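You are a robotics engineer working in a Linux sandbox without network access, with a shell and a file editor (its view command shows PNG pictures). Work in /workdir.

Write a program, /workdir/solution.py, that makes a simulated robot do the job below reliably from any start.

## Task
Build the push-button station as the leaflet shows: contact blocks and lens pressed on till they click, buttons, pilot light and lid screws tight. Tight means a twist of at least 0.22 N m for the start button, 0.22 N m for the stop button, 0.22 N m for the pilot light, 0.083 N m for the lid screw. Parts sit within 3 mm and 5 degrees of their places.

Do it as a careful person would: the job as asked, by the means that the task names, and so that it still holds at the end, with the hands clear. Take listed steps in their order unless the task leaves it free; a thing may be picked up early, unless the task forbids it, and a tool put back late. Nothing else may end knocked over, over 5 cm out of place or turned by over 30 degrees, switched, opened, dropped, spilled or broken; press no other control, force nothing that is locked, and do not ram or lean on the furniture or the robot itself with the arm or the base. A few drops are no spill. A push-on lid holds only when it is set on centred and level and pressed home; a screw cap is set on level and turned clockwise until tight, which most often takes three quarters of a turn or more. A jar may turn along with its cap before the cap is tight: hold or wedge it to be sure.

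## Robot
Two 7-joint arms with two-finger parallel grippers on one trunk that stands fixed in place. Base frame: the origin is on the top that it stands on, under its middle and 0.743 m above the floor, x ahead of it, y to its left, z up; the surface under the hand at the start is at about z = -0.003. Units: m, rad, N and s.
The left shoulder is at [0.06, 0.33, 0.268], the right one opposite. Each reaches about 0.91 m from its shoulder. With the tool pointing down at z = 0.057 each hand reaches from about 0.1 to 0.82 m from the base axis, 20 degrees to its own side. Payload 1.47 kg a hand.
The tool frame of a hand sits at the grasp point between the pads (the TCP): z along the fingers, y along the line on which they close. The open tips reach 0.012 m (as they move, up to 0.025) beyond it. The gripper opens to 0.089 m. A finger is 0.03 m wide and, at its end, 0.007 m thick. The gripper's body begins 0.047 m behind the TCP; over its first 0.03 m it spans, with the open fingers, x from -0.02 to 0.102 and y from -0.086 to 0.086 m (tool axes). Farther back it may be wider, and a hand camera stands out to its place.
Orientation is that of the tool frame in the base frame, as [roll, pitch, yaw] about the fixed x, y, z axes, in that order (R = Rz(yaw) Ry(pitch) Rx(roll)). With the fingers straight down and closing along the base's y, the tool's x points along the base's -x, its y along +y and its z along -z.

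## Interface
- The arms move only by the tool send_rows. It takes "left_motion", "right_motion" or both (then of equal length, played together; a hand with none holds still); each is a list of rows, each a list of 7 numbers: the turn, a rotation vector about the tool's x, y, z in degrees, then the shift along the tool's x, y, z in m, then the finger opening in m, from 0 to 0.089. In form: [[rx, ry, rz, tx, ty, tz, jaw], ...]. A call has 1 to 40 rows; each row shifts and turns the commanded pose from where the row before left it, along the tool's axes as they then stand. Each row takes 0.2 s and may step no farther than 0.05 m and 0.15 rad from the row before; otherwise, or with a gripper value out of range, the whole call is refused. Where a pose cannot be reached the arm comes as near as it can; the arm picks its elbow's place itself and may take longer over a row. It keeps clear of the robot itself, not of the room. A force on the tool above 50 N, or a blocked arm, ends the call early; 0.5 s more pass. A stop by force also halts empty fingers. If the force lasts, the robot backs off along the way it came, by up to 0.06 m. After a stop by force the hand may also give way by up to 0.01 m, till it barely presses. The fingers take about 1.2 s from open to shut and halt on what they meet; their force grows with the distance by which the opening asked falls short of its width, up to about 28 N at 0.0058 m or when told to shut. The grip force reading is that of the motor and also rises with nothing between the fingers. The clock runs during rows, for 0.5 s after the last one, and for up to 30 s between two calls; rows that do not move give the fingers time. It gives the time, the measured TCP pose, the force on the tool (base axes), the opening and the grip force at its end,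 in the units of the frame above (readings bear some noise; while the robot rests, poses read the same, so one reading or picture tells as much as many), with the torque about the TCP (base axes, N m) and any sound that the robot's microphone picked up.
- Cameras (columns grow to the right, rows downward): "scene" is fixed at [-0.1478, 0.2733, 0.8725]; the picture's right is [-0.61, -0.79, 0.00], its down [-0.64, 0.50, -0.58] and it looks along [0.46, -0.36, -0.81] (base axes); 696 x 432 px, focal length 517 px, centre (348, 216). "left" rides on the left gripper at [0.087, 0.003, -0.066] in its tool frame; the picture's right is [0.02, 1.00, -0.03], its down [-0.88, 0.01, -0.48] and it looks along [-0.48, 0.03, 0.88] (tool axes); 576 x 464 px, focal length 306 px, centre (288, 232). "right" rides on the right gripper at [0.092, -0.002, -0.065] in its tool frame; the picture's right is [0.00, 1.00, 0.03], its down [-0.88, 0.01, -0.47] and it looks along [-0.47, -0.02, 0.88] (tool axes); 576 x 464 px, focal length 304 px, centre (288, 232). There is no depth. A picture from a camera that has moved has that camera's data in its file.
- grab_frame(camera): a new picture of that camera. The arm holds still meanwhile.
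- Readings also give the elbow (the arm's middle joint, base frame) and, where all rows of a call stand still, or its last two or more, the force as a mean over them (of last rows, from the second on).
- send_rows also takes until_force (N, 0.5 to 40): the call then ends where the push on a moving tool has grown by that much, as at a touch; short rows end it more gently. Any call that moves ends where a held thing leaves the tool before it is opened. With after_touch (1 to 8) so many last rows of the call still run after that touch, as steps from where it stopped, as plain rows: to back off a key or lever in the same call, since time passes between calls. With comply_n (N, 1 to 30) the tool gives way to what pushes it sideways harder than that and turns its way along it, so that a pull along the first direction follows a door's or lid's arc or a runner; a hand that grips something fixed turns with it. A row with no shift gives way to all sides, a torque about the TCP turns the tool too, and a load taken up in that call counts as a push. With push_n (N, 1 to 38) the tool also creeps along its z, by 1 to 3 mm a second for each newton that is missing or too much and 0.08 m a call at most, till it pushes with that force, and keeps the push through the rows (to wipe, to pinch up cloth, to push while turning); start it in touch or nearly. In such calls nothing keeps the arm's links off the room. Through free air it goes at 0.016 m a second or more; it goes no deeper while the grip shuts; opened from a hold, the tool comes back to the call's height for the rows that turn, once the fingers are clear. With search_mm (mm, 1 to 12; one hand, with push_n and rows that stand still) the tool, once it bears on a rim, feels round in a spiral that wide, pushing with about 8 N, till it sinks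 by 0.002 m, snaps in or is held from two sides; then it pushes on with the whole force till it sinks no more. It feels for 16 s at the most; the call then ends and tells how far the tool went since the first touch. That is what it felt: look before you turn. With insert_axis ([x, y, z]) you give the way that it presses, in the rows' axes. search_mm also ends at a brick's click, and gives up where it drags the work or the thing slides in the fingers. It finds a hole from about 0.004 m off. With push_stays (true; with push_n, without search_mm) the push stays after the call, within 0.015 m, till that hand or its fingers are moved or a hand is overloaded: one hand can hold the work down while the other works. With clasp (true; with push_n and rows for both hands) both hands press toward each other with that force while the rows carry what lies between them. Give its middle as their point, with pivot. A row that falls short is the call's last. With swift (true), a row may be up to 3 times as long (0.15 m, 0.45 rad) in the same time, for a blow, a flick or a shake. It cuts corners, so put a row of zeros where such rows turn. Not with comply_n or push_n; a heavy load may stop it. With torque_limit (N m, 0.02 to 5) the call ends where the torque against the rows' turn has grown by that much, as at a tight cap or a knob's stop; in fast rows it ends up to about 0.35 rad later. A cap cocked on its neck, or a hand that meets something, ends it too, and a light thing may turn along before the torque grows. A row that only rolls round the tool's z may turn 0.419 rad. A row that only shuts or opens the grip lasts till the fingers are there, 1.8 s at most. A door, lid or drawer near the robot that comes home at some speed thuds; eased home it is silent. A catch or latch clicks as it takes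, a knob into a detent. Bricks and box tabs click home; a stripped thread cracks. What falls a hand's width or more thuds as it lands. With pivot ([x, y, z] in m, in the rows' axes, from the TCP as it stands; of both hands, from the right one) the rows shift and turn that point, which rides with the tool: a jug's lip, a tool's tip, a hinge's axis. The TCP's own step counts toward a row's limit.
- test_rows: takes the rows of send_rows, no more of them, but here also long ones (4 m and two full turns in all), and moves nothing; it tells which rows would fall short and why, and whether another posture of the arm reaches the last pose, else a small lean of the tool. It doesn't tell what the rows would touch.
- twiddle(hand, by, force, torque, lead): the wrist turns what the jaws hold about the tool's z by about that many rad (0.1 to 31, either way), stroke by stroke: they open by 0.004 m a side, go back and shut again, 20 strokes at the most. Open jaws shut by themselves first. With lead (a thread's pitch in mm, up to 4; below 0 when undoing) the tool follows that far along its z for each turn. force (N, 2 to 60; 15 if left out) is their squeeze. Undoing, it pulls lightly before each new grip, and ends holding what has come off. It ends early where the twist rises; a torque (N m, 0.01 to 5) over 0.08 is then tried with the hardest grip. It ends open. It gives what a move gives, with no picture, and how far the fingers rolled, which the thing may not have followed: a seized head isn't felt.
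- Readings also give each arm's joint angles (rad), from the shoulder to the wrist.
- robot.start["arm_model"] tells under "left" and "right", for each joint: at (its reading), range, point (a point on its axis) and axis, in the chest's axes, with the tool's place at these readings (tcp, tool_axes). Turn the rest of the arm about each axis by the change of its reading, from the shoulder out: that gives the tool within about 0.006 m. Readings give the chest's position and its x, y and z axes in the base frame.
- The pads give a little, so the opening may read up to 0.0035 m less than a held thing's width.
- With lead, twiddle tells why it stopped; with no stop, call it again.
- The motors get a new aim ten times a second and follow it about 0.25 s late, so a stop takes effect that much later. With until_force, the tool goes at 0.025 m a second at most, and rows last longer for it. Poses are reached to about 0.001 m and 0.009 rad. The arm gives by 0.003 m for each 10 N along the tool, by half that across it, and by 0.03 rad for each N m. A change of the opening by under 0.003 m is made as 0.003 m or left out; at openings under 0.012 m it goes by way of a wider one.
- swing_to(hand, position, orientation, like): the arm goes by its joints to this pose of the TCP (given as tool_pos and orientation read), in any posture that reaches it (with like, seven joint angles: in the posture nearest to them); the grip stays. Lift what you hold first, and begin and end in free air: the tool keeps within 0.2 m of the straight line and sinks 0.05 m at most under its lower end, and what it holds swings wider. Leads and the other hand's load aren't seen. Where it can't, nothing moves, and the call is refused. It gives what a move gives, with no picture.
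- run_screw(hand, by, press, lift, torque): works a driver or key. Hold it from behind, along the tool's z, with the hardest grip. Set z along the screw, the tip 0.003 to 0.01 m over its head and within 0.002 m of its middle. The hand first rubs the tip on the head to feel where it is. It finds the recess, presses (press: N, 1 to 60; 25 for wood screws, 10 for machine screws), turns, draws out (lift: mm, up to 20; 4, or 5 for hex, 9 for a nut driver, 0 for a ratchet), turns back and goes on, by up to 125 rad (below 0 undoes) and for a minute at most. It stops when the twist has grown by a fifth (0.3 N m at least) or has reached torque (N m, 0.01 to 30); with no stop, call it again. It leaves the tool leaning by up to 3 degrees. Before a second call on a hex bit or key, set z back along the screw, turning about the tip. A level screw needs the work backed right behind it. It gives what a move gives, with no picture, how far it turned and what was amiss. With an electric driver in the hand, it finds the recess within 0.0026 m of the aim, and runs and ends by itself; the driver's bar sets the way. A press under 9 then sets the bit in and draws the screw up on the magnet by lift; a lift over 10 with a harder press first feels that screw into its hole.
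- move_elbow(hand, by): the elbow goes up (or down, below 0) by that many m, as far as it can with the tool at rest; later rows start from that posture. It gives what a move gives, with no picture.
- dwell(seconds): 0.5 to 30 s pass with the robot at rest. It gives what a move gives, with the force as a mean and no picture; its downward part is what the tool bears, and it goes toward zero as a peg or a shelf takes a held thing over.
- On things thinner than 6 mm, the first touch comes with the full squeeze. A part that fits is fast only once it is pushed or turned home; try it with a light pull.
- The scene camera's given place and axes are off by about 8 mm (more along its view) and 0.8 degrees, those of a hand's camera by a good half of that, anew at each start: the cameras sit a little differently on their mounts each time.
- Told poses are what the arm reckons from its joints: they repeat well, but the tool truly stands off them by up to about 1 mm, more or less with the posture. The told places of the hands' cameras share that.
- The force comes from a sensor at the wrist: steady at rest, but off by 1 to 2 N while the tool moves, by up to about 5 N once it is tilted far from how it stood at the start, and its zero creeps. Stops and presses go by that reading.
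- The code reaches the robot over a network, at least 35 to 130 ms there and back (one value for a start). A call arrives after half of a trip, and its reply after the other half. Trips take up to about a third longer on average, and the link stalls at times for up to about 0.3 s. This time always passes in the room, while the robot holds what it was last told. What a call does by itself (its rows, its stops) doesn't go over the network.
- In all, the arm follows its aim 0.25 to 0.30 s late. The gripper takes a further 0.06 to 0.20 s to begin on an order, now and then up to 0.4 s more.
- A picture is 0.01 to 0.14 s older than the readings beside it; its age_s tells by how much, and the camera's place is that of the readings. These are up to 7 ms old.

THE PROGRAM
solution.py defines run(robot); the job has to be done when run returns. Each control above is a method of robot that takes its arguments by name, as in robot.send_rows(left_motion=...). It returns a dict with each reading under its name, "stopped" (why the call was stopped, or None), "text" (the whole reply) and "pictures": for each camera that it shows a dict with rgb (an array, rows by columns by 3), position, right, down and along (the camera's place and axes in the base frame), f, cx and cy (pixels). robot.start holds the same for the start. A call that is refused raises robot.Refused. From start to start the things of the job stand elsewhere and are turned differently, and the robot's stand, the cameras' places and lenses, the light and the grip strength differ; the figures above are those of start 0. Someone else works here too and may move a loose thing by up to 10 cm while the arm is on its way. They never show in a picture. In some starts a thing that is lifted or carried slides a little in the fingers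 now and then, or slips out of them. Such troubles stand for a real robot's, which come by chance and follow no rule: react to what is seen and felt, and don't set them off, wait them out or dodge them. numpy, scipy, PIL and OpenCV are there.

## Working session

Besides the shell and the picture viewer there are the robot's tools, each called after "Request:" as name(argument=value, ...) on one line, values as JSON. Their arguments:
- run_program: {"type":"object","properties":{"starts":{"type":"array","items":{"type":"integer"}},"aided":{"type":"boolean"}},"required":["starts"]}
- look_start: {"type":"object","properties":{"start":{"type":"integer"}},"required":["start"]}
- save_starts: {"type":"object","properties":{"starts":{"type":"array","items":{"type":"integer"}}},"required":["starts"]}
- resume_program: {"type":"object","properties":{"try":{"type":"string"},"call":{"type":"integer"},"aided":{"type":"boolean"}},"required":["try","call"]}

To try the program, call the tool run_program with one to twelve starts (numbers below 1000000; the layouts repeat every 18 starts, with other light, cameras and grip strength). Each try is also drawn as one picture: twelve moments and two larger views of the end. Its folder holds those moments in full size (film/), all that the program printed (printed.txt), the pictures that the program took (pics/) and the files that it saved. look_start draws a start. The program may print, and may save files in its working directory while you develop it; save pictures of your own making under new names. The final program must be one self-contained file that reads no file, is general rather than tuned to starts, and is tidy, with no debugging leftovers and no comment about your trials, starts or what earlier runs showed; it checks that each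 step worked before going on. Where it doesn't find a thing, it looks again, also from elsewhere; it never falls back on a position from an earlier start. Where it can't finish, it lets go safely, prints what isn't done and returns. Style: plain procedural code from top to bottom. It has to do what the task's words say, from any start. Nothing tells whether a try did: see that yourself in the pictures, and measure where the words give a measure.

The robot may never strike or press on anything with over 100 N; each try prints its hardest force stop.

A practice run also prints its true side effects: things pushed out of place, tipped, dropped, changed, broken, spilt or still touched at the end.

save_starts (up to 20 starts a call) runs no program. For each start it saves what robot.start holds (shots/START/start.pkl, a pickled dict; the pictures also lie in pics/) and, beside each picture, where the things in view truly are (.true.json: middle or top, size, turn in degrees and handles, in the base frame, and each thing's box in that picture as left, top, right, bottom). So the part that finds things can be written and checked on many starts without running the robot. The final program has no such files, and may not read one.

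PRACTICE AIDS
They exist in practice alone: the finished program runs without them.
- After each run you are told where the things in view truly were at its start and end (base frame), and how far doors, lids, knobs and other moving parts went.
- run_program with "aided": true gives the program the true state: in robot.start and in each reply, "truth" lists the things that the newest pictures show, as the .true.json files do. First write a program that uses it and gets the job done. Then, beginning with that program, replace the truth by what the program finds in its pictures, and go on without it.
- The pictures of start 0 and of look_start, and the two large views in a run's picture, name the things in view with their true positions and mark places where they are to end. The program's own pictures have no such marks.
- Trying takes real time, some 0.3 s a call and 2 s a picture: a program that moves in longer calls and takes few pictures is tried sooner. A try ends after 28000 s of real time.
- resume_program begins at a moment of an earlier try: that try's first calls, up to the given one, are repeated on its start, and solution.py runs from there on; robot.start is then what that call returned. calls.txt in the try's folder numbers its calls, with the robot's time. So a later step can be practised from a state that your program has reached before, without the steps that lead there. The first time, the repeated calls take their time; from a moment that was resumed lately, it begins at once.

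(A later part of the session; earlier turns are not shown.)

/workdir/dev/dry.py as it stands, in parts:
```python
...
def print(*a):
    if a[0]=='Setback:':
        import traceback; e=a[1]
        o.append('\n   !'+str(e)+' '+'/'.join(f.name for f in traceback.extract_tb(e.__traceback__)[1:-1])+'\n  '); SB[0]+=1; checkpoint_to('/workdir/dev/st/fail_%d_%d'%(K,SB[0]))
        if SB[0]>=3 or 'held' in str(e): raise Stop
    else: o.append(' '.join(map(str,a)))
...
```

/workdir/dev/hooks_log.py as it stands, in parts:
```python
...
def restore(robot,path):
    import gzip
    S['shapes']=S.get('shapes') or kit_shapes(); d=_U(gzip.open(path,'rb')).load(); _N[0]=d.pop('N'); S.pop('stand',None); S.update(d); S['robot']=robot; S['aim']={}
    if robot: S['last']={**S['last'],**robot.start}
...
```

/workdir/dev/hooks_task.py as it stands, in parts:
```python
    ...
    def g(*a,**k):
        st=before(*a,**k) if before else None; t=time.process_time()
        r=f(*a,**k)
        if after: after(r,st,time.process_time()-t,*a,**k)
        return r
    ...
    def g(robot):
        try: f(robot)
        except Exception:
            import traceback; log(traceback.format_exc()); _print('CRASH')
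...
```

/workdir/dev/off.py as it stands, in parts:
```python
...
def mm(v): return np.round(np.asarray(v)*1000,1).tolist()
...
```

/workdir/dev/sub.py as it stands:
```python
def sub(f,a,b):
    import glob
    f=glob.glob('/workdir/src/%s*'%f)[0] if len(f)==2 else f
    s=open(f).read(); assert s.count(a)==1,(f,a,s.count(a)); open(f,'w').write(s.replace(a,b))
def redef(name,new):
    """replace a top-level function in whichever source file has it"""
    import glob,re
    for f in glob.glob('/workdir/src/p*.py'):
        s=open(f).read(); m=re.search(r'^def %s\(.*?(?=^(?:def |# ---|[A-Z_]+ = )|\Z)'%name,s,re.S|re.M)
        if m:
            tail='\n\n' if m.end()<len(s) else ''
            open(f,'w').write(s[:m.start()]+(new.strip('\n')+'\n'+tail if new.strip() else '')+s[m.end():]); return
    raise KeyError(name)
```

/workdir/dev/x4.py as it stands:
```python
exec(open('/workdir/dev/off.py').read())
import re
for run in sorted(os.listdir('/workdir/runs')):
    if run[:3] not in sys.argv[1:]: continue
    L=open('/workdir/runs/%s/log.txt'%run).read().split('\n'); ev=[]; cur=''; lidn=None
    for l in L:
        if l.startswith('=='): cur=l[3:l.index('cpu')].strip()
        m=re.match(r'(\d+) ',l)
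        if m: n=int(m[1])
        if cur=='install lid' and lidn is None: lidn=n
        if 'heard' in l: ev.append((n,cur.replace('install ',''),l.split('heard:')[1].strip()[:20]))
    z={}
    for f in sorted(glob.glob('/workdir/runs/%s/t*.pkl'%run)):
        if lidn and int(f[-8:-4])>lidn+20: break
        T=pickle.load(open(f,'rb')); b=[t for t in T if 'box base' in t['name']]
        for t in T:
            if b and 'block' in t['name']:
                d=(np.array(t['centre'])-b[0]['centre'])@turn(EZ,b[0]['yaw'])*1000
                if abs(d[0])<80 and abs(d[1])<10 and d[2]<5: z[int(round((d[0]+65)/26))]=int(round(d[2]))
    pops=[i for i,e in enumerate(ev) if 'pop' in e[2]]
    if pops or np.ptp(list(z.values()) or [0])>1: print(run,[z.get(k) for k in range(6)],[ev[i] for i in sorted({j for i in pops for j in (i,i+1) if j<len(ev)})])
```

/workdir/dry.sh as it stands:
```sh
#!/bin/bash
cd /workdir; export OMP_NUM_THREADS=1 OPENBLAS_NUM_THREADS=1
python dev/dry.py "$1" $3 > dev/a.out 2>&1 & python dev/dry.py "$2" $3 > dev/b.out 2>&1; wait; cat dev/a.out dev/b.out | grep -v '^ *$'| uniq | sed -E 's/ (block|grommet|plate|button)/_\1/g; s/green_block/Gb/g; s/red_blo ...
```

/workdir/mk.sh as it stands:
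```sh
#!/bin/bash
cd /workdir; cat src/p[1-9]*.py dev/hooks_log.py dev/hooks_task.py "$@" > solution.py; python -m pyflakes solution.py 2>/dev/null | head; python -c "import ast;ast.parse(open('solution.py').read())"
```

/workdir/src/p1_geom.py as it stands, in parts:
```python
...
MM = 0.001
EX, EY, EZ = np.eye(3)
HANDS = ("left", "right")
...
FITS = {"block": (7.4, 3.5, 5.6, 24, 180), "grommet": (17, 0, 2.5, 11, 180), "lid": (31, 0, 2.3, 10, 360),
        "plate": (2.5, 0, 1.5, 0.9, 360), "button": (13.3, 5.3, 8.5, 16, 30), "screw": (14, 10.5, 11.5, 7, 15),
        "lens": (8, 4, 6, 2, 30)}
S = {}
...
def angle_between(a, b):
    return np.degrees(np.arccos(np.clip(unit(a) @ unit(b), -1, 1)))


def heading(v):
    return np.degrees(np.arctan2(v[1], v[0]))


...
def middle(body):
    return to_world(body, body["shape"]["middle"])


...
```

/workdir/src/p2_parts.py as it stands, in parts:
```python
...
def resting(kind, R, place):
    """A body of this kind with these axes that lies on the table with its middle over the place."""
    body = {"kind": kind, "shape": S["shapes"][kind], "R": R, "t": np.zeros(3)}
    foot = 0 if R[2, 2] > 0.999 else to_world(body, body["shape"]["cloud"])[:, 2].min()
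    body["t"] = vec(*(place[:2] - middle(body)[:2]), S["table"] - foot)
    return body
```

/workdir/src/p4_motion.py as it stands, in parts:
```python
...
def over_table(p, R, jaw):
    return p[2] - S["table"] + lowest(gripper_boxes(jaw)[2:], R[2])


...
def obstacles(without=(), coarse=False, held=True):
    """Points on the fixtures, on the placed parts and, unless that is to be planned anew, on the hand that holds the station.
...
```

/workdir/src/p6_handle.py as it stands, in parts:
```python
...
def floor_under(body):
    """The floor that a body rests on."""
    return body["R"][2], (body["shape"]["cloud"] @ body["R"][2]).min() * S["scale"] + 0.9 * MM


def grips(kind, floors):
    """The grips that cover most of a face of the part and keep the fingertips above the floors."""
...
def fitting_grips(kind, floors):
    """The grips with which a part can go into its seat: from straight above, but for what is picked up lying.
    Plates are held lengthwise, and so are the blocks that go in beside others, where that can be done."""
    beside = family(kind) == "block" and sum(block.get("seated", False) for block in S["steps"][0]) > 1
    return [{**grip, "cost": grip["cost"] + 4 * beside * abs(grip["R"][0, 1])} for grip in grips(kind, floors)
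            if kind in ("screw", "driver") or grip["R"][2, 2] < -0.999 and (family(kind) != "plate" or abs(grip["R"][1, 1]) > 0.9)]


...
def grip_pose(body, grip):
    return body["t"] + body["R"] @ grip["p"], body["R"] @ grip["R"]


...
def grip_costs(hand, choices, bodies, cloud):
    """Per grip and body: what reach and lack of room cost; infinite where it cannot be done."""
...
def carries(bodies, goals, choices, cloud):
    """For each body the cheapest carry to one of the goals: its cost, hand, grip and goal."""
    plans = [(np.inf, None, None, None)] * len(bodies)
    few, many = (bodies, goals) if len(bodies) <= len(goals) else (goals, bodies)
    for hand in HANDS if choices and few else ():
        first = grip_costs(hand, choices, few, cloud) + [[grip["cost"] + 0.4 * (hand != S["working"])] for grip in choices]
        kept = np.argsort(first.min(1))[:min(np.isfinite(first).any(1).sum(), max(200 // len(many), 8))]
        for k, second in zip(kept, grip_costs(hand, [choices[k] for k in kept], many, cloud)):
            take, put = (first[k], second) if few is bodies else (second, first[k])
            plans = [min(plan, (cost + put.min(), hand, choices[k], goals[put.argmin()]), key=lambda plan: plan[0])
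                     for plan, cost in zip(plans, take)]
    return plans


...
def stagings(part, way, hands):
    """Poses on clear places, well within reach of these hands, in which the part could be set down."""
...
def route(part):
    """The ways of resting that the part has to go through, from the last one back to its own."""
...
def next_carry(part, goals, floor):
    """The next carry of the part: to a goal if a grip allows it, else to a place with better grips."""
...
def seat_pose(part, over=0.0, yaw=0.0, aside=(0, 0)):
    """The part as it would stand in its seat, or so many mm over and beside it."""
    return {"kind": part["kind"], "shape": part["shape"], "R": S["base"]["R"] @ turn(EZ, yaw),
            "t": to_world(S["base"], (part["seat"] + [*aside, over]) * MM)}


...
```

```bash
cd /workdir && export OMP_NUM_THREADS=1 OPENBLAS_NUM_THREADS=1 && cat dev/a.out dev/b.out | cut -c1-600; cat > dev/y5.py <<'EOF'
exec(open('/workdir/dev/off.py').read())
restore(None,'/workdir/dev/st/ck_fail_11_1.gz')
for part in S['steps'][0]:
    print(part['kind'],part.get('seated'),mm(part['t']),part['R'][2].round(2),len(route(part)))
part=[p for p in S['steps'][0] if p['kind']=='green block' and not p.get('seated')][0]
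print(mm(S['base']['t']),heading(S['base']['R'][:,0]))
goals=[{**seat_pose(part,0,y),'yaw':y} for y in range(0,360,FITS['block'][4])]
fl=(EZ,FITS['block'][3]*MM*S['scale']); cloud=obstacles([part])
print('direct',carries([part],goals,fitting_grips(part['kind'],[floor_under(part),fl]),cloud)[0][:2])
pl=next_carry(part,goals,fl); print(pl[:2],mm(pl[3]['t']),pl[3].get('cost'))
EOF
python3 dev/y5.py
```

```text
9 95s takes 32 calls 697 high 1 (157,-123,-86) base:6.0r ->(230,-120,-96) green block:10.0l white block:9.1l base:1.1l ->(250,-20,-96) white grommet:9.4l Br12 Bl25 Bl35 screw:4.7l [clear screw 9.5 3s] screw:9.5l screw:2.6l Bl53 keep keep
11 189s takes 42 calls 805 high 1 (443,-396,122) base:9.6r ->(160,-90,-128) [clear blue block 1.6 6s] [clear blue block 1.2 5s] blue block:12.8l [clear green block 1.2 17s] green block:10.5l green block:10.6l green block:10.6l green block:10.6l green block:10.6l 
   !no grip of the green block suits its seat install
   green block:9.6r red block:10.3r [clear white block 1.2 12s] white block:9.0l base:3.0r ->(220,-80,-98) lid:10.0r Bl53 keep keep screw:6.4r screw:7.3r screw:2.5r Bl53 keep keep
14 132s takes 37 calls 764 high 13 (282,-101,-81) [clear blue block 2.4 9s] green block:9.9r red block:10.2l [clear red block 7.0 6s] base:0.7l ->(280,-20,-91) white plate:10.3r Br25 Bl25 Bl35 screw:3.7l screw:8.6l screw:4.2r Bl53 keep keep
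4 117s takes 33 calls 748 high 5 (285,-188,9) base:3.4l ->(230,-120,-91) green block:10.0l [clear blue block 2.4 7s] [clear red block 4.7 9s] base:1.3l ->(240,-20,-101) Br12 Bl25 Bl45 screw:3.8r screw:3.6l Bl53 keep keep
green block True [205.6, -38.6, 0.1] [0. 0. 1.] 1
blue block True [121.1, -146.6, 0.1] [0. 0. 1.] 1
green block None [460.0, -0.5, 2.3] [-1.  0.  0.] 2
red block None [372.5, -120.6, 2.2] [-1. -0. -0.] 2
red block None [195.0, 68.4, 2.1] [-1.  0. -0.] 2
white block None [265.6, -148.6, 1.9] [-1.  0.  0.] 2
[160.0, -90.0, -3.7] -128.04427417987915
direct (inf, None)
(np.float64(10.48413258997487), 'left') [460.0, -0.5, 2.3] 9.95712002724686
```

```bash
cd /workdir && export OMP_NUM_THREADS=1 OPENBLAS_NUM_THREADS=1 && cat >> dev/y5.py <<'EOF'
_c=carries
def carries(b,g,ch,cl):
    t=time.time(); r=_c(b,g,ch,cl); print(len(b),len(g),len(ch),'%.1fs'%(time.time()-t),[(round(p[0],1),mm(middle(x))[:2],round(heading(x['R'][:,2]))) for p,x in sorted(zip(r,b),key=lambda e:e[0][0])[:3]]); return r
pl=next_carry(part,goals,fl); print(heading(pl[3]['R'][:,2]))
EOF
python3 dev/y5.py | tail -6
```

```text
(np.float64(10.48413258997487), 'left') [460.0, -0.5, 2.3] 9.95712002724686
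24 2 12 1.3s [(np.float64(1.9), [460.0, -20.0], 0), (np.float64(1.9), [460.0, -20.0], 0), (np.float64(1.9), [460.0, -20.0], 0)]
1 24 46 0.2s [(inf, [460.0, -20.0], -90)]
24 24 46 3.9s [(np.float64(7.3), [360.0, -360.0], -30), (np.float64(7.3), [360.0, -360.0], 0), (np.float64(7.4), [360.0, -360.0], 30)]
1 14 54 1.4s [(np.float64(10.5), [460.0, -20.0], -90)]
-90.00000000027003
```

```bash
cd /workdir && export OMP_NUM_THREADS=1 OPENBLAS_NUM_THREADS=1 && cat >> dev/y5.py <<'EOF'
ch=grips(part['kind'],[floor_under(part),floor_under(resting(part['kind'],np.eye(3),EZ))])
st=stagings(part,np.eye(3),['left'])
for h in HANDS:
    a=grip_costs(h,ch,[part],cloud)[:,0]; b=grip_costs(h,ch,st,cloud).min(1)
    print(h,[(round(a[k]+ch[k]['cost'],1).item(),round(b[k],1).item(),round(angle_between(grip_pose(part,ch[k])[1][:,2],-EZ)),mm(over_table(*grip_pose(st[0],ch[k]),ch[k]['width']+.004))) for k in np.argsort(a+[g['cost'] for g in ch]) if a[k]<99])
EOF
python3 dev/y5.py | tail -2
```

```text
left [(0.5, inf, 10, -20.0), (0.6, inf, 18, -3.5), (0.6, inf, 10, -15.9), (0.7, inf, 10, -71.2), (0.8, inf, 18, 0.7), (0.8, inf, 18, -57.8), (0.8, inf, 10, -67.1), (0.9, inf, 26, -43.4), (0.9, inf, 34, -28.7), (0.9, inf, 18, -53.6), (1.0, 1.4, 26, 12.8), (1.0, 1.2, 26, 17.3), (1.0, inf, 26, -39.0), (1.0, inf, 42, -12.8), (1.1, inf, 34, -23.8), (1.2, inf, 42, -7.4), (1.6, inf, 50, -0.2), (1.9, inf, 50, 3.5), (2.3, 1.2, 50, 9.7), (3.4, 0.6, 34, 27.4)]
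right [(0.7, inf, 10, -20.0), (0.7, inf, 10, -71.2), (0.8, inf, 10, -67.1), (0.8, inf, 10, -15.9), (1.0, inf, 18, -57.8), (1.0, inf, 18, -3.5), (1.1, inf, 26, -43.4), (1.1, inf, 18, -53.6), (1.1, inf, 34, -28.7), (1.2, inf, 18, 0.7), (1.3, inf, 26, -39.0), (1.3, inf, 34, -23.8), (1.4, 4.3, 26, 17.3), (1.4, 4.6, 26, 12.8), (1.4, inf, 42, -12.8), (1.6, inf, 42, -7.4), (2.1, inf, 50, -0.2), (2.4, inf, 50, 3.5), (2.7, 1.5, 50, 9.7), (3.7, 1.0, 34, 27.4)]
```

```bash
cd /workdir && export OMP_NUM_THREADS=1 OPENBLAS_NUM_THREADS=1 && cat > /tmp/e1.py <<'EOF'
exec(open('dev/sub.py').read())
sub('p6','''    few, many = (bodies, goals) if len(bodies) <= len(goals) else (goals, bodies)
''','''    few, many = (bodies, goals) if len(bodies) <= len(goals) else (goals, bodies)
    choices = [grip for grip in choices if all(over_table(*grip_pose(body, grip), grip["width"] + 4 * MM) > 6 * MM for body in many[:1])]
''')
EOF
python3 /tmp/e1.py; time ./dry.sh "[11,2]" "[14,4]" 2>&1 | tail -30 | cut -c1-400
```

```text
11 121s takes 36 calls 717 high 1 (443,-396,122) base:9.6r ->(160,-90,-128) [clear Bb 1.6 6s] [clear Bb 1.2 5s] Bb:12.8l Gb:9.8r Rb:9.8r [clear Wb 1.2 12s] Wb:9.0l base:3.0r ->(220,-80,-98) lid:10.0r Bl53 keep keep screw:6.4r screw:7.3r screw:2.5r Bl53 keep keep
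2 120s takes 33 calls 742 high 4 (236,-36,175) base:1.6l ->(230,0,75) [clear Bb 3.2 10s] [clear Gb 1.7 10s] [clear Rb 5.1 7s] Wb:9.4r [clear white_grommet 8.6 14s] Bl35 Br12 Bl45 screw:8.2r screw:3.7l screw:2.7r Bl53 keep keep
14 114s takes 36 calls 734 high 10 (282,-101,-81) Gb:9.8r Rb:10.2l [clear Rb 7.0 6s] base:0.7l ->(280,-20,-91) white_plate:10.3r Br25 Bl25 Bl35 screw:3.7l screw:8.6l screw:4.2r Bl53 keep keep
4 103s takes 32 calls 727 high 4 (285,-188,9) base:3.4l ->(230,-120,-91) Gb:9.4l [clear Bb 2.4 6s] [clear Rb 4.7 8s] base:1.3l ->(240,-20,-101) Br12 Bl25 Bl45 screw:3.8r screw:3.6l Bl53 keep keep
real	4m1.898s
user	7m34.094s
sys	0m2.316s
```

```bash
cd /workdir && cp -r src old/src_c18a && ./mk.sh dev/full.py && cat dev/full.py
```

```text
_LIM.update(set=16,time=8000)
```

Request:
run_program(starts=[135,140,128,143,126,129,132,133,136,141], aided=true)

```text
start 135: the program ran to its end; ended at 2673 s after 1515 calls; force stops 0; side effects: none; picture: runs/056_start135/film.png
truly, at the start (base frame, m): button box base middle [0.157, -0.123, 0.023], turned -86.0 degrees; cable grommet middle [0.303, -0.077, 0.004], turned -21.0 degrees; blanking grommet middle [0.2, -0.295, 0.004], turned -155.0 degrees; button box lid middle [0.404, 0.086, 0.014], turned 99.0 degrees; green legend plate middle [0.484, -0.414, -0.003], turned 38.0 degrees; red legend plate middle [0.438, -0.237, -0.003], turned 50.0 degrees; white legend plate middle [0.195, -0.378, -0.003], turned 180.0 degrees; green contact block middle [0.178, 0.087, 0.001], turned 87.0 degrees; red contact block middle [0.476, -0.098, 0.001], turned -94.0 degrees; red contact block middle [0.066, 0.156, 0.001], turned -51.0 degrees; white contact block middle [0.486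, 0.043, 0.001], turned -128.0 degrees; blue contact block middle [0.275, 0.021, 0.001], turned 71.0 degrees; start button middle [0.352, -0.451, 0.011], turned 150.0 degrees; stop button middle [0.386, -0.125, 0.013], turned 138.0 degrees; pilot light middle [0.45, -0.147, 0.012], turned 44.0 degrees; amber lens middle [0.335, -0.278, 0.003], turned 120.0 degrees
truly, at the end (base frame, m): button box base middle [0.254, -0.021, 0.023], turned -98.0 degrees; blanking grommet middle [0.231, -0.119, 0.01], turned 82.0 degrees; button box lid middle [0.254, -0.022, 0.038], turned -98.0 degrees; green legend plate middle [0.26, 0.032, 0.056], turned -99.0 degrees; red legend plate middle [0.252, -0.021, 0.056], turned -98.0 degrees; white legend plate middle [0.244, -0.073, 0.056], turned -98.0 degrees; start button middle [0.266, 0.03, 0.06], turned -121.0 degrees; stop button middle [0.259, -0.022, 0.069], turned 39.0 degrees; pilot light middle [0.251, -0.075, 0.061], turned 67.0 degrees; amber lens middle [0.251, -0.075, 0.079], turned 126.0 degrees; lid screw middle [0.286, 0.067, 0.049], turned 63.0 degrees; lid screw middle [0.26, -0.115, 0.049], turned -165.0 degrees; red screwdriver middle [0.373, -0.574, 0.105], turned -147.0 degrees
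[443] Setback: the white grommet is not between the fingers
[959] Setback: the fingers did not get to the screw
[973] Setback: the right arm did not get through
[990] Setback: the fingers did not get to the screw
[1008] Setback: the screw slipped out of the fingers
[1513] The station is built.

start 140: the program ran to its end; ended at 2528 s after 1448 calls; force stops 0; side effects: none; picture: runs/056_start140/film.png
truly, at the start (base frame, m): button box base middle [0.281, -0.101, 0.022], turned -81.0 degrees; cable grommet middle [0.14, -0.084, 0.004], turned -35.0 degrees; blanking grommet middle [0.206, 0.114, 0.004], turned 154.0 degrees; button box lid middle [0.364, 0.156, 0.013], turned 89.0 degrees; green legend plate middle [0.497, -0.408, -0.004], turned 85.0 degrees; red legend plate middle [0.36, -0.103, -0.004], turned -14.0 degrees; white legend plate middle [0.085, -0.152, -0.004], turned -94.0 degrees; green contact block middle [0.346, -0.03, 0.0], turned -112.0 degrees; green contact block middle [0.209, 0.234, 0.0], turned 64.0 degrees; red contact block middle [0.439, -0.004, 0.0], turned -140.0 degrees; red contact block middle [0.03, 0.227, 0.0], turned 49.0 degrees; white contact block middle [0.292, 0.115, 0.0], turned -61.0 degrees; blue contact block middle [0.455, -0.292, 0.0], turned -30.0 degrees; stop button middle [0.415, -0.239, 0.012], turned -106.0 degrees; pilot light middle [0.365, -0.412, 0.011], turned 146.0 degrees; amber lens middle [0.213, 0.02, 0.002], turned 125.0 degrees
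truly, at the end (base frame, m): button box base middle [0.266, -0.049, 0.022], turned -113.0 degrees; cable grommet middle [0.296, 0.048, 0.01], turned -113.0 degrees; button box lid middle [0.266, -0.049, 0.037], turned -113.0 degrees; green legend plate middle [0.283, 0.001, 0.056], turned -113.0 degrees; red legend plate middle [0.263, -0.048, 0.055], turned -113.0 degrees; white legend plate middle [0.242, -0.097, 0.056], turned -114.0 degrees; start button middle [0.29, -0.002, 0.059], turned 150.0 degrees; stop button middle [0.269, -0.051, 0.068], turned 38.0 degrees; pilot light middle [0.249, -0.1, 0.06], turned -121.0 degrees; amber lens middle [0.249, -0.1, 0.078], turned 16.0 degrees; lid screw middle [0.319, 0.029, 0.048], turned -47.0 degrees; red screwdriver middle [0.381, -0.477, 0.105], turned -67.0 degrees
[1422] The station is built.

start 128: the program ran to its end; ended at 2533 s after 1433 calls; force stops 0; side effects: none; picture: runs/056_start128/film.png
truly, at the start (base frame, m): button box base middle [0.238, -0.035, 0.028], turned 175.0 degrees; cable grommet middle [0.308, 0.045, 0.008], turned 85.0 degrees; blanking grommet middle [0.088, 0.024, 0.008], turned -173.0 degrees; button box lid middle [0.408, 0.105, 0.018], turned -103.0 degrees; green legend plate middle [0.366, -0.303, 0.001], turned -12.0 degrees; white legend plate middle [0.296, -0.389, 0.001], turned 177.0 degrees; green contact block middle [0.26, -0.28, 0.005], turned -167.0 degrees; green contact block middle [0.39, -0.171, 0.005], turned 56.0 degrees; red contact block middle [0.07, -0.218, 0.005], turned -171.0 degrees; red contact block middle [0.335, -0.212, 0.005], turned -59.0 degrees; blue contact block middle [0.109, -0.131, 0.005],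 turned -87.0 degrees; start button middle [0.432, -0.293, 0.016], turned 97.0 degrees; stop button middle [0.215, -0.208, 0.017], turned 170.0 degrees; pilot light middle [0.288, -0.145, 0.016], turned 87.0 degrees; lid screw middle [0.379, -0.454, 0.003], turned -20.0 degrees; lid screw middle [0.381, -0.104, 0.003], turned -67.0 degrees
truly, at the end (base frame, m): button box base middle [0.23, 0.003, 0.028], turned -108.0 degrees; cable grommet middle [0.252, 0.103, 0.015], turned 72.0 degrees; button box lid middle [0.23, 0.002, 0.043], turned -108.0 degrees; green legend plate middle [0.244, 0.055, 0.061], turned -108.0 degrees; red legend plate middle [0.228, 0.003, 0.061], turned -108.0 degrees; white legend plate middle [0.211, -0.048, 0.061], turned -108.0 degrees; start button middle [0.251, 0.052, 0.065], turned -103.0 degrees; stop button middle [0.234, 0.001, 0.074], turned 8.0 degrees; pilot light middle [0.218, -0.051, 0.066], turned 155.0 degrees; amber lens middle [0.218, -0.051, 0.084], turned 54.0 degrees; lid screw middle [0.277, 0.086, 0.054], turned 155.0 degrees; red screwdriver middle [0.379, -0.545, 0.111], turned -126.0 degrees
[1037] Setback: the screw lies otherwise than it seemed to
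[1432] The station is built.

start 143: the program ran to its end; ended at 2632 s after 1514 calls; force stops 0; side effects: none; picture: runs/056_start143/film.png
truly, at the start (base frame, m): button box base middle [0.409, 0.094, 0.025], turned -23.0 degrees; cable grommet middle [0.243, -0.337, 0.006], turned -131.0 degrees; blanking grommet middle [0.148, 0.289, 0.006], turned 123.0 degrees; button box lid middle [0.248, 0.502, 0.016], turned -152.0 degrees; green legend plate middle [0.244, -0.054, 0.001], turned 7.0 degrees; red legend plate middle [0.206, -0.024, -0.001], turned 157.0 degrees; white legend plate middle [0.255, 0.173, -0.001], turned 101.0 degrees; green contact block middle [0.449, -0.031, 0.002], turned -112.0 degrees; green contact block middle [0.2, 0.253, 0.002], turned 172.0 degrees; red contact block middle [0.346, 0.241, 0.002], turned -150.0 degrees; red contact block middle [0.418, 0.198, 0.002], turned 116.0 degrees; white contact block middle [0.41, 0.392, 0.002], turned -64.0 degrees; blue contact block middle [0.266, 0.299, 0.002], turned -90.0 degrees; start button middle [0.363, -0.055, 0.013], turned 87.0 degrees; stop button middle [0.421, -0.177, 0.014], turned -77.0 degrees; pilot light middle [0.44, -0.098, 0.014], turned -38.0 degrees
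truly, at the end (base frame, m): button box base middle [0.334, 0.079, 0.025], turned 75.0 degrees; cable grommet middle [0.316, -0.023, 0.012], turned 75.0 degrees; blanking grommet middle [0.37, 0.176, 0.012], turned 75.0 degrees; button box lid middle [0.335, 0.079, 0.041], turned 75.0 degrees; green legend plate middle [0.324, 0.026, 0.059], turned 76.0 degrees; red legend plate middle [0.338, 0.078, 0.059], turned 74.0 degrees; white legend plate middle [0.352, 0.13, 0.059], turned 75.0 degrees; start button middle [0.317, 0.027, 0.063], turned -68.0 degrees; stop button middle [0.331, 0.08, 0.072], turned 17.0 degrees; pilot light middle [0.345, 0.132, 0.064], turned 106.0 degrees; amber lens middle [0.345, 0.132, 0.082], turned -125.0 degrees; lid screw middle [0.339, 0.175, 0.052], turned 108.0 degrees
[582] Setback: the red plate does not sit in its place
[982] Setback: the red plate lay askew
[1514] The station is built.

start 126: the program ran to its end; ended at 2087 s after 1254 calls; force stops 0; side effects: none; picture: runs/056_start126/film.png
truly, at the start (base frame, m): button box base middle [0.339, -0.104, 0.024], turned -98.0 degrees; cable grommet middle [0.334, 0.081, 0.006], turned -97.0 degrees; blanking grommet middle [0.457, -0.252, 0.006], turned -76.0 degrees; button box lid middle [0.373, 0.236, 0.015], turned -158.0 degrees; green legend plate middle [0.515, -0.371, -0.001], turned 177.0 degrees; red legend plate middle [0.384, -0.471, -0.001], turned -113.0 degrees; white legend plate middle [0.262, -0.249, -0.001], turned -119.0 degrees; green contact block middle [0.375, -0.3, 0.003], turned 163.0 degrees; green contact block middle [0.223, 0.121, 0.003], turned 79.0 degrees; red contact block middle [0.477, 0.1,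 0.003], turned 89.0 degrees; red contact block middle [0.445, -0.141, 0.003], turned 160.0 degrees; white contact block middle [0.186, 0.012, 0.003], turned 127.0 degrees; blue contact block middle [0.429, -0.046, 0.003], turned -178.0 degrees; start button middle [0.209, -0.556, 0.013], turned -30.0 degrees; stop button middle [0.431, -0.365, 0.014], turned -80.0 degrees; pilot light middle [0.159, -0.406, 0.013], turned 155.0 degrees
truly, at the end (base frame, m): button box base middle [0.29, -0.04, 0.024], turned -91.0 degrees; cable grommet middle [0.283, 0.056, 0.012], turned -91.0 degrees; button box lid middle [0.291, -0.041, 0.039], turned -91.0 degrees; green legend plate middle [0.288, 0.01, 0.056], turned -91.0 degrees; red legend plate middle [0.288, -0.041, 0.056], turned -91.0 degrees; white legend plate middle [0.287, -0.092, 0.056], turned -91.0 degrees; start button middle [0.295, 0.01, 0.06], turned 65.0 degrees; stop button middle [0.295, -0.041, 0.068], turned 35.0 degrees; pilot light middle [0.294, -0.092, 0.06], turned -142.0 degrees; amber lens middle [0.294, -0.092, 0.077], turned 178.0 degrees; lid screw middle [0.31, 0.047, 0.049], turned 159.0 degrees; red screwdriver middle [0.402, -0.564, 0.103], turned -24.0 degrees
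[175] Setback: the green block is not between the fingers
[1254] The station is built.

start 129: the program ran to its end; ended at 2654 s after 1452 calls; force stops 0; side effects: none; picture: runs/056_start129/film.png
truly, at the start (base frame, m): button box base middle [0.371, -0.085, 0.018], turned 35.0 degrees; cable grommet middle [0.368, 0.045, 0.0], turned 108.0 degrees; blanking grommet middle [0.335, 0.333, 0.0], turned -163.0 degrees; button box lid middle [0.409, 0.194, 0.009], turned -91.0 degrees; green legend plate middle [0.373, -0.203, -0.007], turned 53.0 degrees; red legend plate middle [0.149, -0.053, -0.007], turned -37.0 degrees; white legend plate middle [0.201, -0.37, -0.007], turned 82.0 degrees; green contact block middle [0.071, 0.227, -0.003], turned 8.0 degrees; green contact block middle [0.289, 0.126, -0.003], turned -20.0 degrees; red contact block middle [0.196, -0.23, -0.003], turned -2.0 degrees; red contact block middle [0.259, 0.214, -0.003], turned 102.0 degrees; white contact block middle [0.473, -0.241, -0.003], turned 22.0 degrees; start button middle [0.556, -0.334, 0.007], turned 93.0 degrees; stop button middle [0.232, -0.503, 0.008], turned -139.0 degrees; pilot light middle [0.357, -0.439, 0.007], turned -175.0 degrees; amber lens middle [0.214, 0.102, -0.002], turned -123.0 degrees
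truly, at the end (base frame, m): button box base middle [0.306, -0.016, 0.018], turned 95.0 degrees; cable grommet middle [0.324, -0.114, 0.006], turned 95.0 degrees; blanking grommet middle [0.306, 0.084, 0.006], turned -85.0 degrees; button box lid middle [0.306, -0.016, 0.033], turned 95.0 degrees; green legend plate middle [0.314, -0.069, 0.051], turned 95.0 degrees; red legend plate middle [0.31, -0.016, 0.051], turned 96.0 degrees; white legend plate middle [0.304, 0.036, 0.051], turned 95.0 degrees; start button middle [0.307, -0.069, 0.055], turned -147.0 degrees; stop button middle [0.302, -0.017, 0.063], turned -124.0 degrees; pilot light middle [0.297, 0.036, 0.056], turned 120.0 degrees; amber lens middle [0.297, 0.036, 0.073], turned -179.0 degrees; lid screw middle [0.279, 0.073, 0.044], turned 166.0 degrees
[90] Setback: the green block is not between the fingers
[248] Setback: the fingers did not get to the green block
[261] Setback: the green block slipped out of the fingers
[1450] The station is built.

start 132: the program ran to its end; ended at 2425 s after 1408 calls; force stops 0; side effects: none; picture: runs/056_start132/film.png
truly, at the start (base frame, m): button box base middle [0.406, -0.062, 0.022], turned 142.0 degrees; cable grommet middle [0.213, -0.023, 0.004], turned 78.0 degrees; blanking grommet middle [0.119, 0.118, 0.004], turned 37.0 degrees; button box lid middle [0.428, 0.149, 0.013], turned 102.0 degrees; green legend plate middle [0.371, -0.165, -0.002], turned -103.0 degrees; red legend plate middle [0.159, -0.408, -0.002], turned 91.0 degrees; white legend plate middle [0.065, -0.234, -0.002], turned 147.0 degrees; green contact block middle [0.308, -0.181, 0.001], turned -48.0 degrees; green contact block middle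 [0.295, 0.247, 0.001], turned -56.0 degrees; red contact block middle [0.201, 0.291, 0.001], turned 22.0 degrees; red contact block middle [0.326, 0.137, 0.001], turned 152.0 degrees; white contact block middle [0.407, 0.341, 0.001], turned 59.0 degrees; blue contact block middle [0.573, 0.253, 0.001], turned 148.0 degrees; start button middle [0.522, -0.396, 0.011], turned 117.0 degrees; stop button middle [0.388, -0.292, 0.012], turned -17.0 degrees; pilot light middle [0.453, -0.262, 0.012], turned -40.0 degrees
truly, at the end (base frame, m): button box base middle [0.302, -0.014, 0.022], turned -90.0 degrees; blanking grommet middle [0.294, -0.108, 0.01], turned 90.0 degrees; button box lid middle [0.303, -0.014, 0.036], turned -90.0 degrees; green legend plate middle [0.3, 0.036, 0.053], turned -90.0 degrees; red legend plate middle [0.3, -0.014, 0.053], turned -90.0 degrees; white legend plate middle [0.3, -0.063, 0.053], turned -90.0 degrees; start button middle [0.307, 0.036, 0.057], turned 4.0 degrees; stop button middle [0.307, -0.014, 0.065], turned -73.0 degrees; pilot light middle [0.306, -0.064, 0.057], turned -129.0 degrees; amber lens middle [0.306, -0.064, 0.074], turned 47.0 degrees; lid screw middle [0.32, -0.1, 0.046], turned -143.0 degrees; lid screw middle [0.321, 0.072, 0.046], turned -4.0 degrees; red screwdriver middle [0.321, -0.442, 0.099], turned -138.0 degrees
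[1404] The station is built.

start 133: the program ran to its end; ended at 2288 s after 1319 calls; force stops 0; side effects: none; picture: runs/056_start133/film.png
truly, at the start (base frame, m): button box base middle [0.274, 0.199, 0.023], turned 168.0 degrees; cable grommet middle [0.395, 0.083, 0.003], turned -2.0 degrees; blanking grommet middle [0.29, -0.027, 0.003], turned -172.0 degrees; button box lid middle [0.532, 0.334, 0.013], turned -169.0 degrees; green legend plate middle [0.249, -0.376, -0.004], turned 65.0 degrees; red legend plate middle [0.482, 0.015, -0.004], turned -111.0 degrees; white legend plate middle [0.226, -0.083, -0.004], turned -107.0 degrees; green contact block middle [0.503, 0.412, 0.0], turned 18.0 degrees; green contact block middle [0.288, 0.424, 0.0], turned 94.0 degrees; red contact block middle [0.349, 0.285, 0.0], turned 17.0 degrees; red contact block middle [0.471, -0.041, 0.0], turned -111.0 degrees; white contact block middle [0.41, 0.033, 0.0], turned 177.0 degrees; blue contact block middle [0.265, 0.293, 0.0], turned 162.0 degrees; start button middle [0.396, -0.254, 0.01], turned -121.0 degrees; stop button middle [0.487, -0.348, 0.012], turned 36.0 degrees; pilot light middle [0.581, -0.279, 0.011], turned -24.0 degrees
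truly, at the end (base frame, m): button box base middle [0.251, 0.071, 0.023], turned -104.0 degrees; cable grommet middle [0.267, 0.174, 0.01], turned -104.0 degrees; button box lid middle [0.25, 0.07, 0.038], turned -104.0 degrees; green legend plate middle [0.261, 0.123, 0.057], turned -104.0 degrees; red legend plate middle [0.247, 0.07, 0.057], turned -104.0 degrees; white legend plate middle [0.234, 0.017, 0.057], turned -104.0 degrees; start button middle [0.268, 0.122, 0.061], turned 83.0 degrees; stop button middle [0.255, 0.069, 0.07], turned 34.0 degrees; lid screw middle [0.293, 0.158, 0.05], turned 113.0 degrees
[1319] The station is built.

start 136: the program ran to its end; ended at 2487 s after 1453 calls; force stops 0; side effects: none; picture: runs/056_start136/film.png
truly, at the start (base frame, m): button box base middle [0.39, -0.099, 0.018], turned -58.0 degrees; cable grommet middle [0.2, -0.045, -0.001], turned 74.0 degrees; blanking grommet middle [0.08, 0.047, -0.001], turned 21.0 degrees; button box lid middle [0.396, 0.117, 0.009], turned -39.0 degrees; green legend plate middle [0.359, -0.395, -0.008], turned -176.0 degrees; red legend plate middle [0.243, 0.075, -0.008], turned 146.0 degrees; white legend plate middle [0.184, -0.264, -0.008], turned 18.0 degrees; green contact block middle [0.491, -0.028, -0.004], turned 10.0 degrees; green contact block middle [0.129, 0.231, -0.004], turned -45.0 degrees; red contact block middle [0.127, 0.15, -0.004], turned -99.0 degrees; red contact block middle [0.4, 0.284, -0.004], turned 140.0 degrees; white contact block middle [0.26, -0.107, -0.004], turned -151.0 degrees; blue contact block middle [0.248, 0.175, -0.004], turned 107.0 degrees; start button middle [0.354, -0.28, 0.006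], turned -120.0 degrees; stop button middle [0.16, -0.132, 0.008], turned -73.0 degrees; pilot light middle [0.382, -0.234, 0.007], turned 145.0 degrees
truly, at the end (base frame, m): button box base middle [0.34, -0.028, 0.018], turned 90.0 degrees; button box lid middle [0.341, -0.029, 0.034], turned 90.0 degrees; green legend plate middle [0.344, -0.083, 0.052], turned 91.0 degrees; red legend plate middle [0.343, -0.029, 0.052], turned 91.0 degrees; white legend plate middle [0.344, 0.025, 0.052], turned 87.0 degrees; start button middle [0.337, -0.083, 0.056], turned 102.0 degrees; stop button middle [0.336, -0.029, 0.064], turned -170.0 degrees; pilot light middle [0.336, 0.025, 0.057], turned -59.0 degrees; amber lens middle [0.336, 0.025, 0.075], turned -83.0 degrees; lid screw middle [0.319, 0.065, 0.045], turned -129.0 degrees
[1450] The station is built.

start 141: the program ran to its end; ended at 2458 s after 1408 calls; force stops 1, the hardest at 50 N; side effects: none; picture: runs/056_start141/film.png
truly, at the start (base frame, m): button box base middle [0.173, 0.149, 0.023], turned 87.0 degrees; cable grommet middle [0.328, 0.292, 0.005], turned 45.0 degrees; button box lid middle [0.382, 0.049, 0.014], turned -54.0 degrees; green legend plate middle [0.461, -0.14, -0.002], turned -53.0 degrees; red legend plate middle [0.221, -0.096, -0.002], turned -3.0 degrees; white legend plate middle [0.275, -0.345, -0.002], turned 73.0 degrees; green contact block middle [0.377, 0.272, 0.002], turned 22.0 degrees; green contact block middle [0.475, 0.2, 0.002], turned -154.0 degrees; red contact block middle [0.353, 0.395, 0.002], turned 132.0 degrees; red contact block middle [0.412, 0.213, 0.002], turned 105.0 degrees; white contact block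 middle [0.506, 0.364, 0.002], turned -59.0 degrees; blue contact block middle [0.169, 0.004, 0.002], turned -116.0 degrees; start button middle [0.46, -0.279, 0.012], turned -67.0 degrees; stop button middle [0.386, -0.128, 0.013], turned -69.0 degrees; pilot light middle [0.361, -0.244, 0.012], turned -167.0 degrees; amber lens middle [0.155, -0.247, 0.003], turned 91.0 degrees
truly, at the end (base frame, m): button box base middle [0.228, 0.048, 0.023], turned 73.0 degrees; blanking grommet middle [0.266, 0.139, 0.011], turned 73.0 degrees; button box lid middle [0.229, 0.047, 0.038], turned 73.0 degrees; green legend plate middle [0.217, -0.003, 0.056], turned 73.0 degrees; red legend plate middle [0.232, 0.046, 0.056], turned 72.0 degrees; white legend plate middle [0.247, 0.095, 0.056], turned 72.0 degrees; start button middle [0.21, -0.002, 0.06], turned -92.0 degrees; stop button middle [0.225, 0.048, 0.068], turned -90.0 degrees; pilot light middle [0.24, 0.098, 0.06], turned -18.0 degrees; lid screw middle [0.236, 0.139, 0.049], turned 102.0 degrees
[126] Setback: the green block is not between the fingers
[419] Setback: the white block is not as it was
[1407] The station is built.
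```

```bash
cd /workdir && export OMP_NUM_THREADS=1 OPENBLAS_NUM_THREADS=1; python3 dev/x4.py 056 | cut -c1-200; python3 dev/x5.py 056 | cut -c1-200; for r in 135 126 129 141; do echo == $r; grep -B14 -m1 "not between" runs/056_start$r/log.txt | grep -E -A14 "# take" | grep -v -E "swing_to|snap" | sed -E 's/ T \[[^]]*\]//; s/ [0-9.]+\/[0-9]+ send_rows/ sr/;s/ q \[.*\]//' | cut -c1-150; done
```

```text
056_start129 [-4, -4, -4, -4, -4, -4] [(1435, 'lens', 'pop'), (1446, 'press_home lens', 'snap')]
056_start126 0.975 [1, 0, -1, 0, 0, 0]  lens None ['snap']
056_start128 1.036 [1, -1, -1, 0, 0, -1]  lens 39.6 ['snap']
056_start129 1.008 [-1, 1, 0, 0, 1, 0]  lens 40.7 ['snap', 'pop', 'snap']
056_start132 0.957 [0, 0, 1, -1, 1, 0]  lens None ['snap']
056_start133 1.054 [0, 1, -1, 0, 1, 0]  lens None ['snap']
056_start135 1.021 [0, 1, -1, 0, 0, 0]  lens 40.1 ['snap']
056_start136 1.033 [0, 1, 0, 1, 0, -1]  lens None ['snap']
056_start140 1.018 [0, 0, 1, 0, 0, 0]  lens None ['snap']
056_start141 0.998 [0, -1, 0, -1, 1, -1]  lens None ['snap']
056_start143 1.045 [0, 0, 0, -1, 0, 0]  lens None ['snap']
== 135
   # take white grommet 5.69 right [217.6, 183.4, 4.3] grip [0.0, -4.0, 36.3] w 14.3 lean 0 0 to 180
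437 sr r 5 {} [220.2, 186.8, 97.5] F [-0.3, 0.0, 0.1] w 0.0457 g 0.0
438 sr r 1 {} [219.9, 187.5, 97.0] F [-0.3, -0.4, 0.2] w 0.0266 g 0.0
   # refit white grommet [-0.5, 0.4, -0.0] 0.3 0.8
440 sr r 1 {'until_force': 7} [219.3, 187.2, 76.8] F [-0.4, -0.4, 0.1] w 0.0266 g 0.0
441 sr r 5 {'until_force': 7.0} [219.7, 187.1, 35.6] F [-0.4, -0.7, 0.1] w 0.0266 g 0.1
442 sr r 4 {'until_force': 4.0} [219.5, 187.2, 32.5] F [-0.2, -0.5, 0.2] w 0.0266 g 0.0
443 sr r 1 {} [219.4, 187.2, 32.4] F [-0.2, -0.5, 0.0] w 0.0 g 22.8
!! Setback: the white grommet is not between the fingers
== 126
   # take green block 6.41 right [374.0, -299.8, 2.6] grip [-24.0, 0.0, 31.1] w 34.9 lean 26 64 to [412.0, 4.0, -2.9]
169 sr r 5 {} [386.9, -303.6, 91.2] F [-0.1, 0.2, -0.7] w 0.0151 g 0.0
170 sr r 1 {} [387.3, -303.3, 92.1] F [-0.1, 0.3, -0.8] w 0.0473 g 0.0
   # refit green block [-0.0, 0.4, -0.1] -0.2 0.55
172 sr r 1 {'until_force': 7} [386.7, -303.4, 71.6] F [-0.1, 0.5, -0.7] w 0.0473 g 0.1
173 sr r 5 {'until_force': 7.0} [387.0, -302.8, 30.7] F [0.0, 0.5, -0.5] w 0.0473 g 0.0
174 sr r 5 {'until_force': 4.0} [387.0, -303.0, 26.9] F [0.1, 0.2, -0.7] w 0.0473 g 0.1
175 sr r 1 {} [386.9, -303.1, 26.8] F [0.0, 0.4, -0.7] w 0.0 g 22.4
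!! Setback: the green block is not between the fingers
== 129
   # take green block 10.75 right [288.6, 126.1, -3.6] grip [-22.0, 0.0, 7.9] w 36.1 lean 12 12 to [430.0, -33.4, -3.5]
83 sr r 1 {} [309.9, -19.4, 81.0] F [0.1, 0.0, -0.3] w 0.068 g 0.1
85 sr r 1 {} [278.2, 130.3, 83.4] F [-0.1, -0.1, 0.0] w 0.046 g 0.0
   # refit green block [-0.2, -0.3, -0.1] 0.3 0.62
87 sr r 1 {'until_force': 7} [278.4, 129.2, 62.9] F [0.0, -0.1, 0.2] w 0.046 g 0.1
88 sr r 5 {'until_force': 7.0} [278.2, 129.4, 22.8] F [0.1, 0.0, 0.2] w 0.046 g 0.2
89 sr r 5 {'until_force': 4.0} [278.0, 129.4, 18.1] F [-0.1, 0.1, 0.2] w 0.046 g 0.0
90 sr r 1 {} [278.0, 129.5, 18.2] F [-0.1, 0.0, 0.3] w 0.0 g 22.5
!! Setback: the green block is not between the fingers
== 141
   # take green block 8.25 left [475.9, 199.9, 1.5] grip [-19.3, 0.0, 16.5] w 35.7 lean 0 0 to [448.0, 451.5, 1.9]
121 sr l 1 {} [473.8, 199.1, 86.4] F [0.1, -0.3, 0.2] w 0.0477 g 0.0
   # refit green block [0.3, 0.5, -0.1] 0.3 0.73
123 sr l 1 {'until_force': 7} [474.3, 199.6, 65.6] F [0.0, -0.4, 0.1] w 0.0477 g 0.0
124 sr l 5 {'until_force': 7.0} [474.4, 199.8, 25.4] F [0.0, -0.5, 0.1] w 0.0477 g 0.0
125 sr l 5 {'until_force': 4.0} [474.0, 199.9, 20.7] F [0.0, -0.4, 0.1] w 0.0477 g 0.1
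126 sr l 1 {} [474.5, 199.5, 21.0] F [0.1, -0.4, 0.0] w 0.0 g 22.6
!! Setback: the green block is not between the fingers
```

```bash
cd /workdir && grep -n -i -E "force|overload" runs/056_start141/log.txt | grep -v until_force | cut -c1-330 | head; grep -n -i "50 N\|FORCE" runs/056_start141/calls.txt | grep -v until_force | head -3 | cut -c1-300
```

```text
1072:789 1397.7/1779 send_rows r 4 {} [214.4, -1.0, 84.9] F [-1.3, 0.4, 0.6] T [0.0, 0.23, -0.1] w 0.0308 g 28.2 q [0.92, -0.09, 0.22, 2.61, 0.04, 0.63, -0.65] stopped in row 4 (left hand): the force on the tool passed its limit at 50 N (the readings are from after the stop); the commanded pose is now the measured one
```

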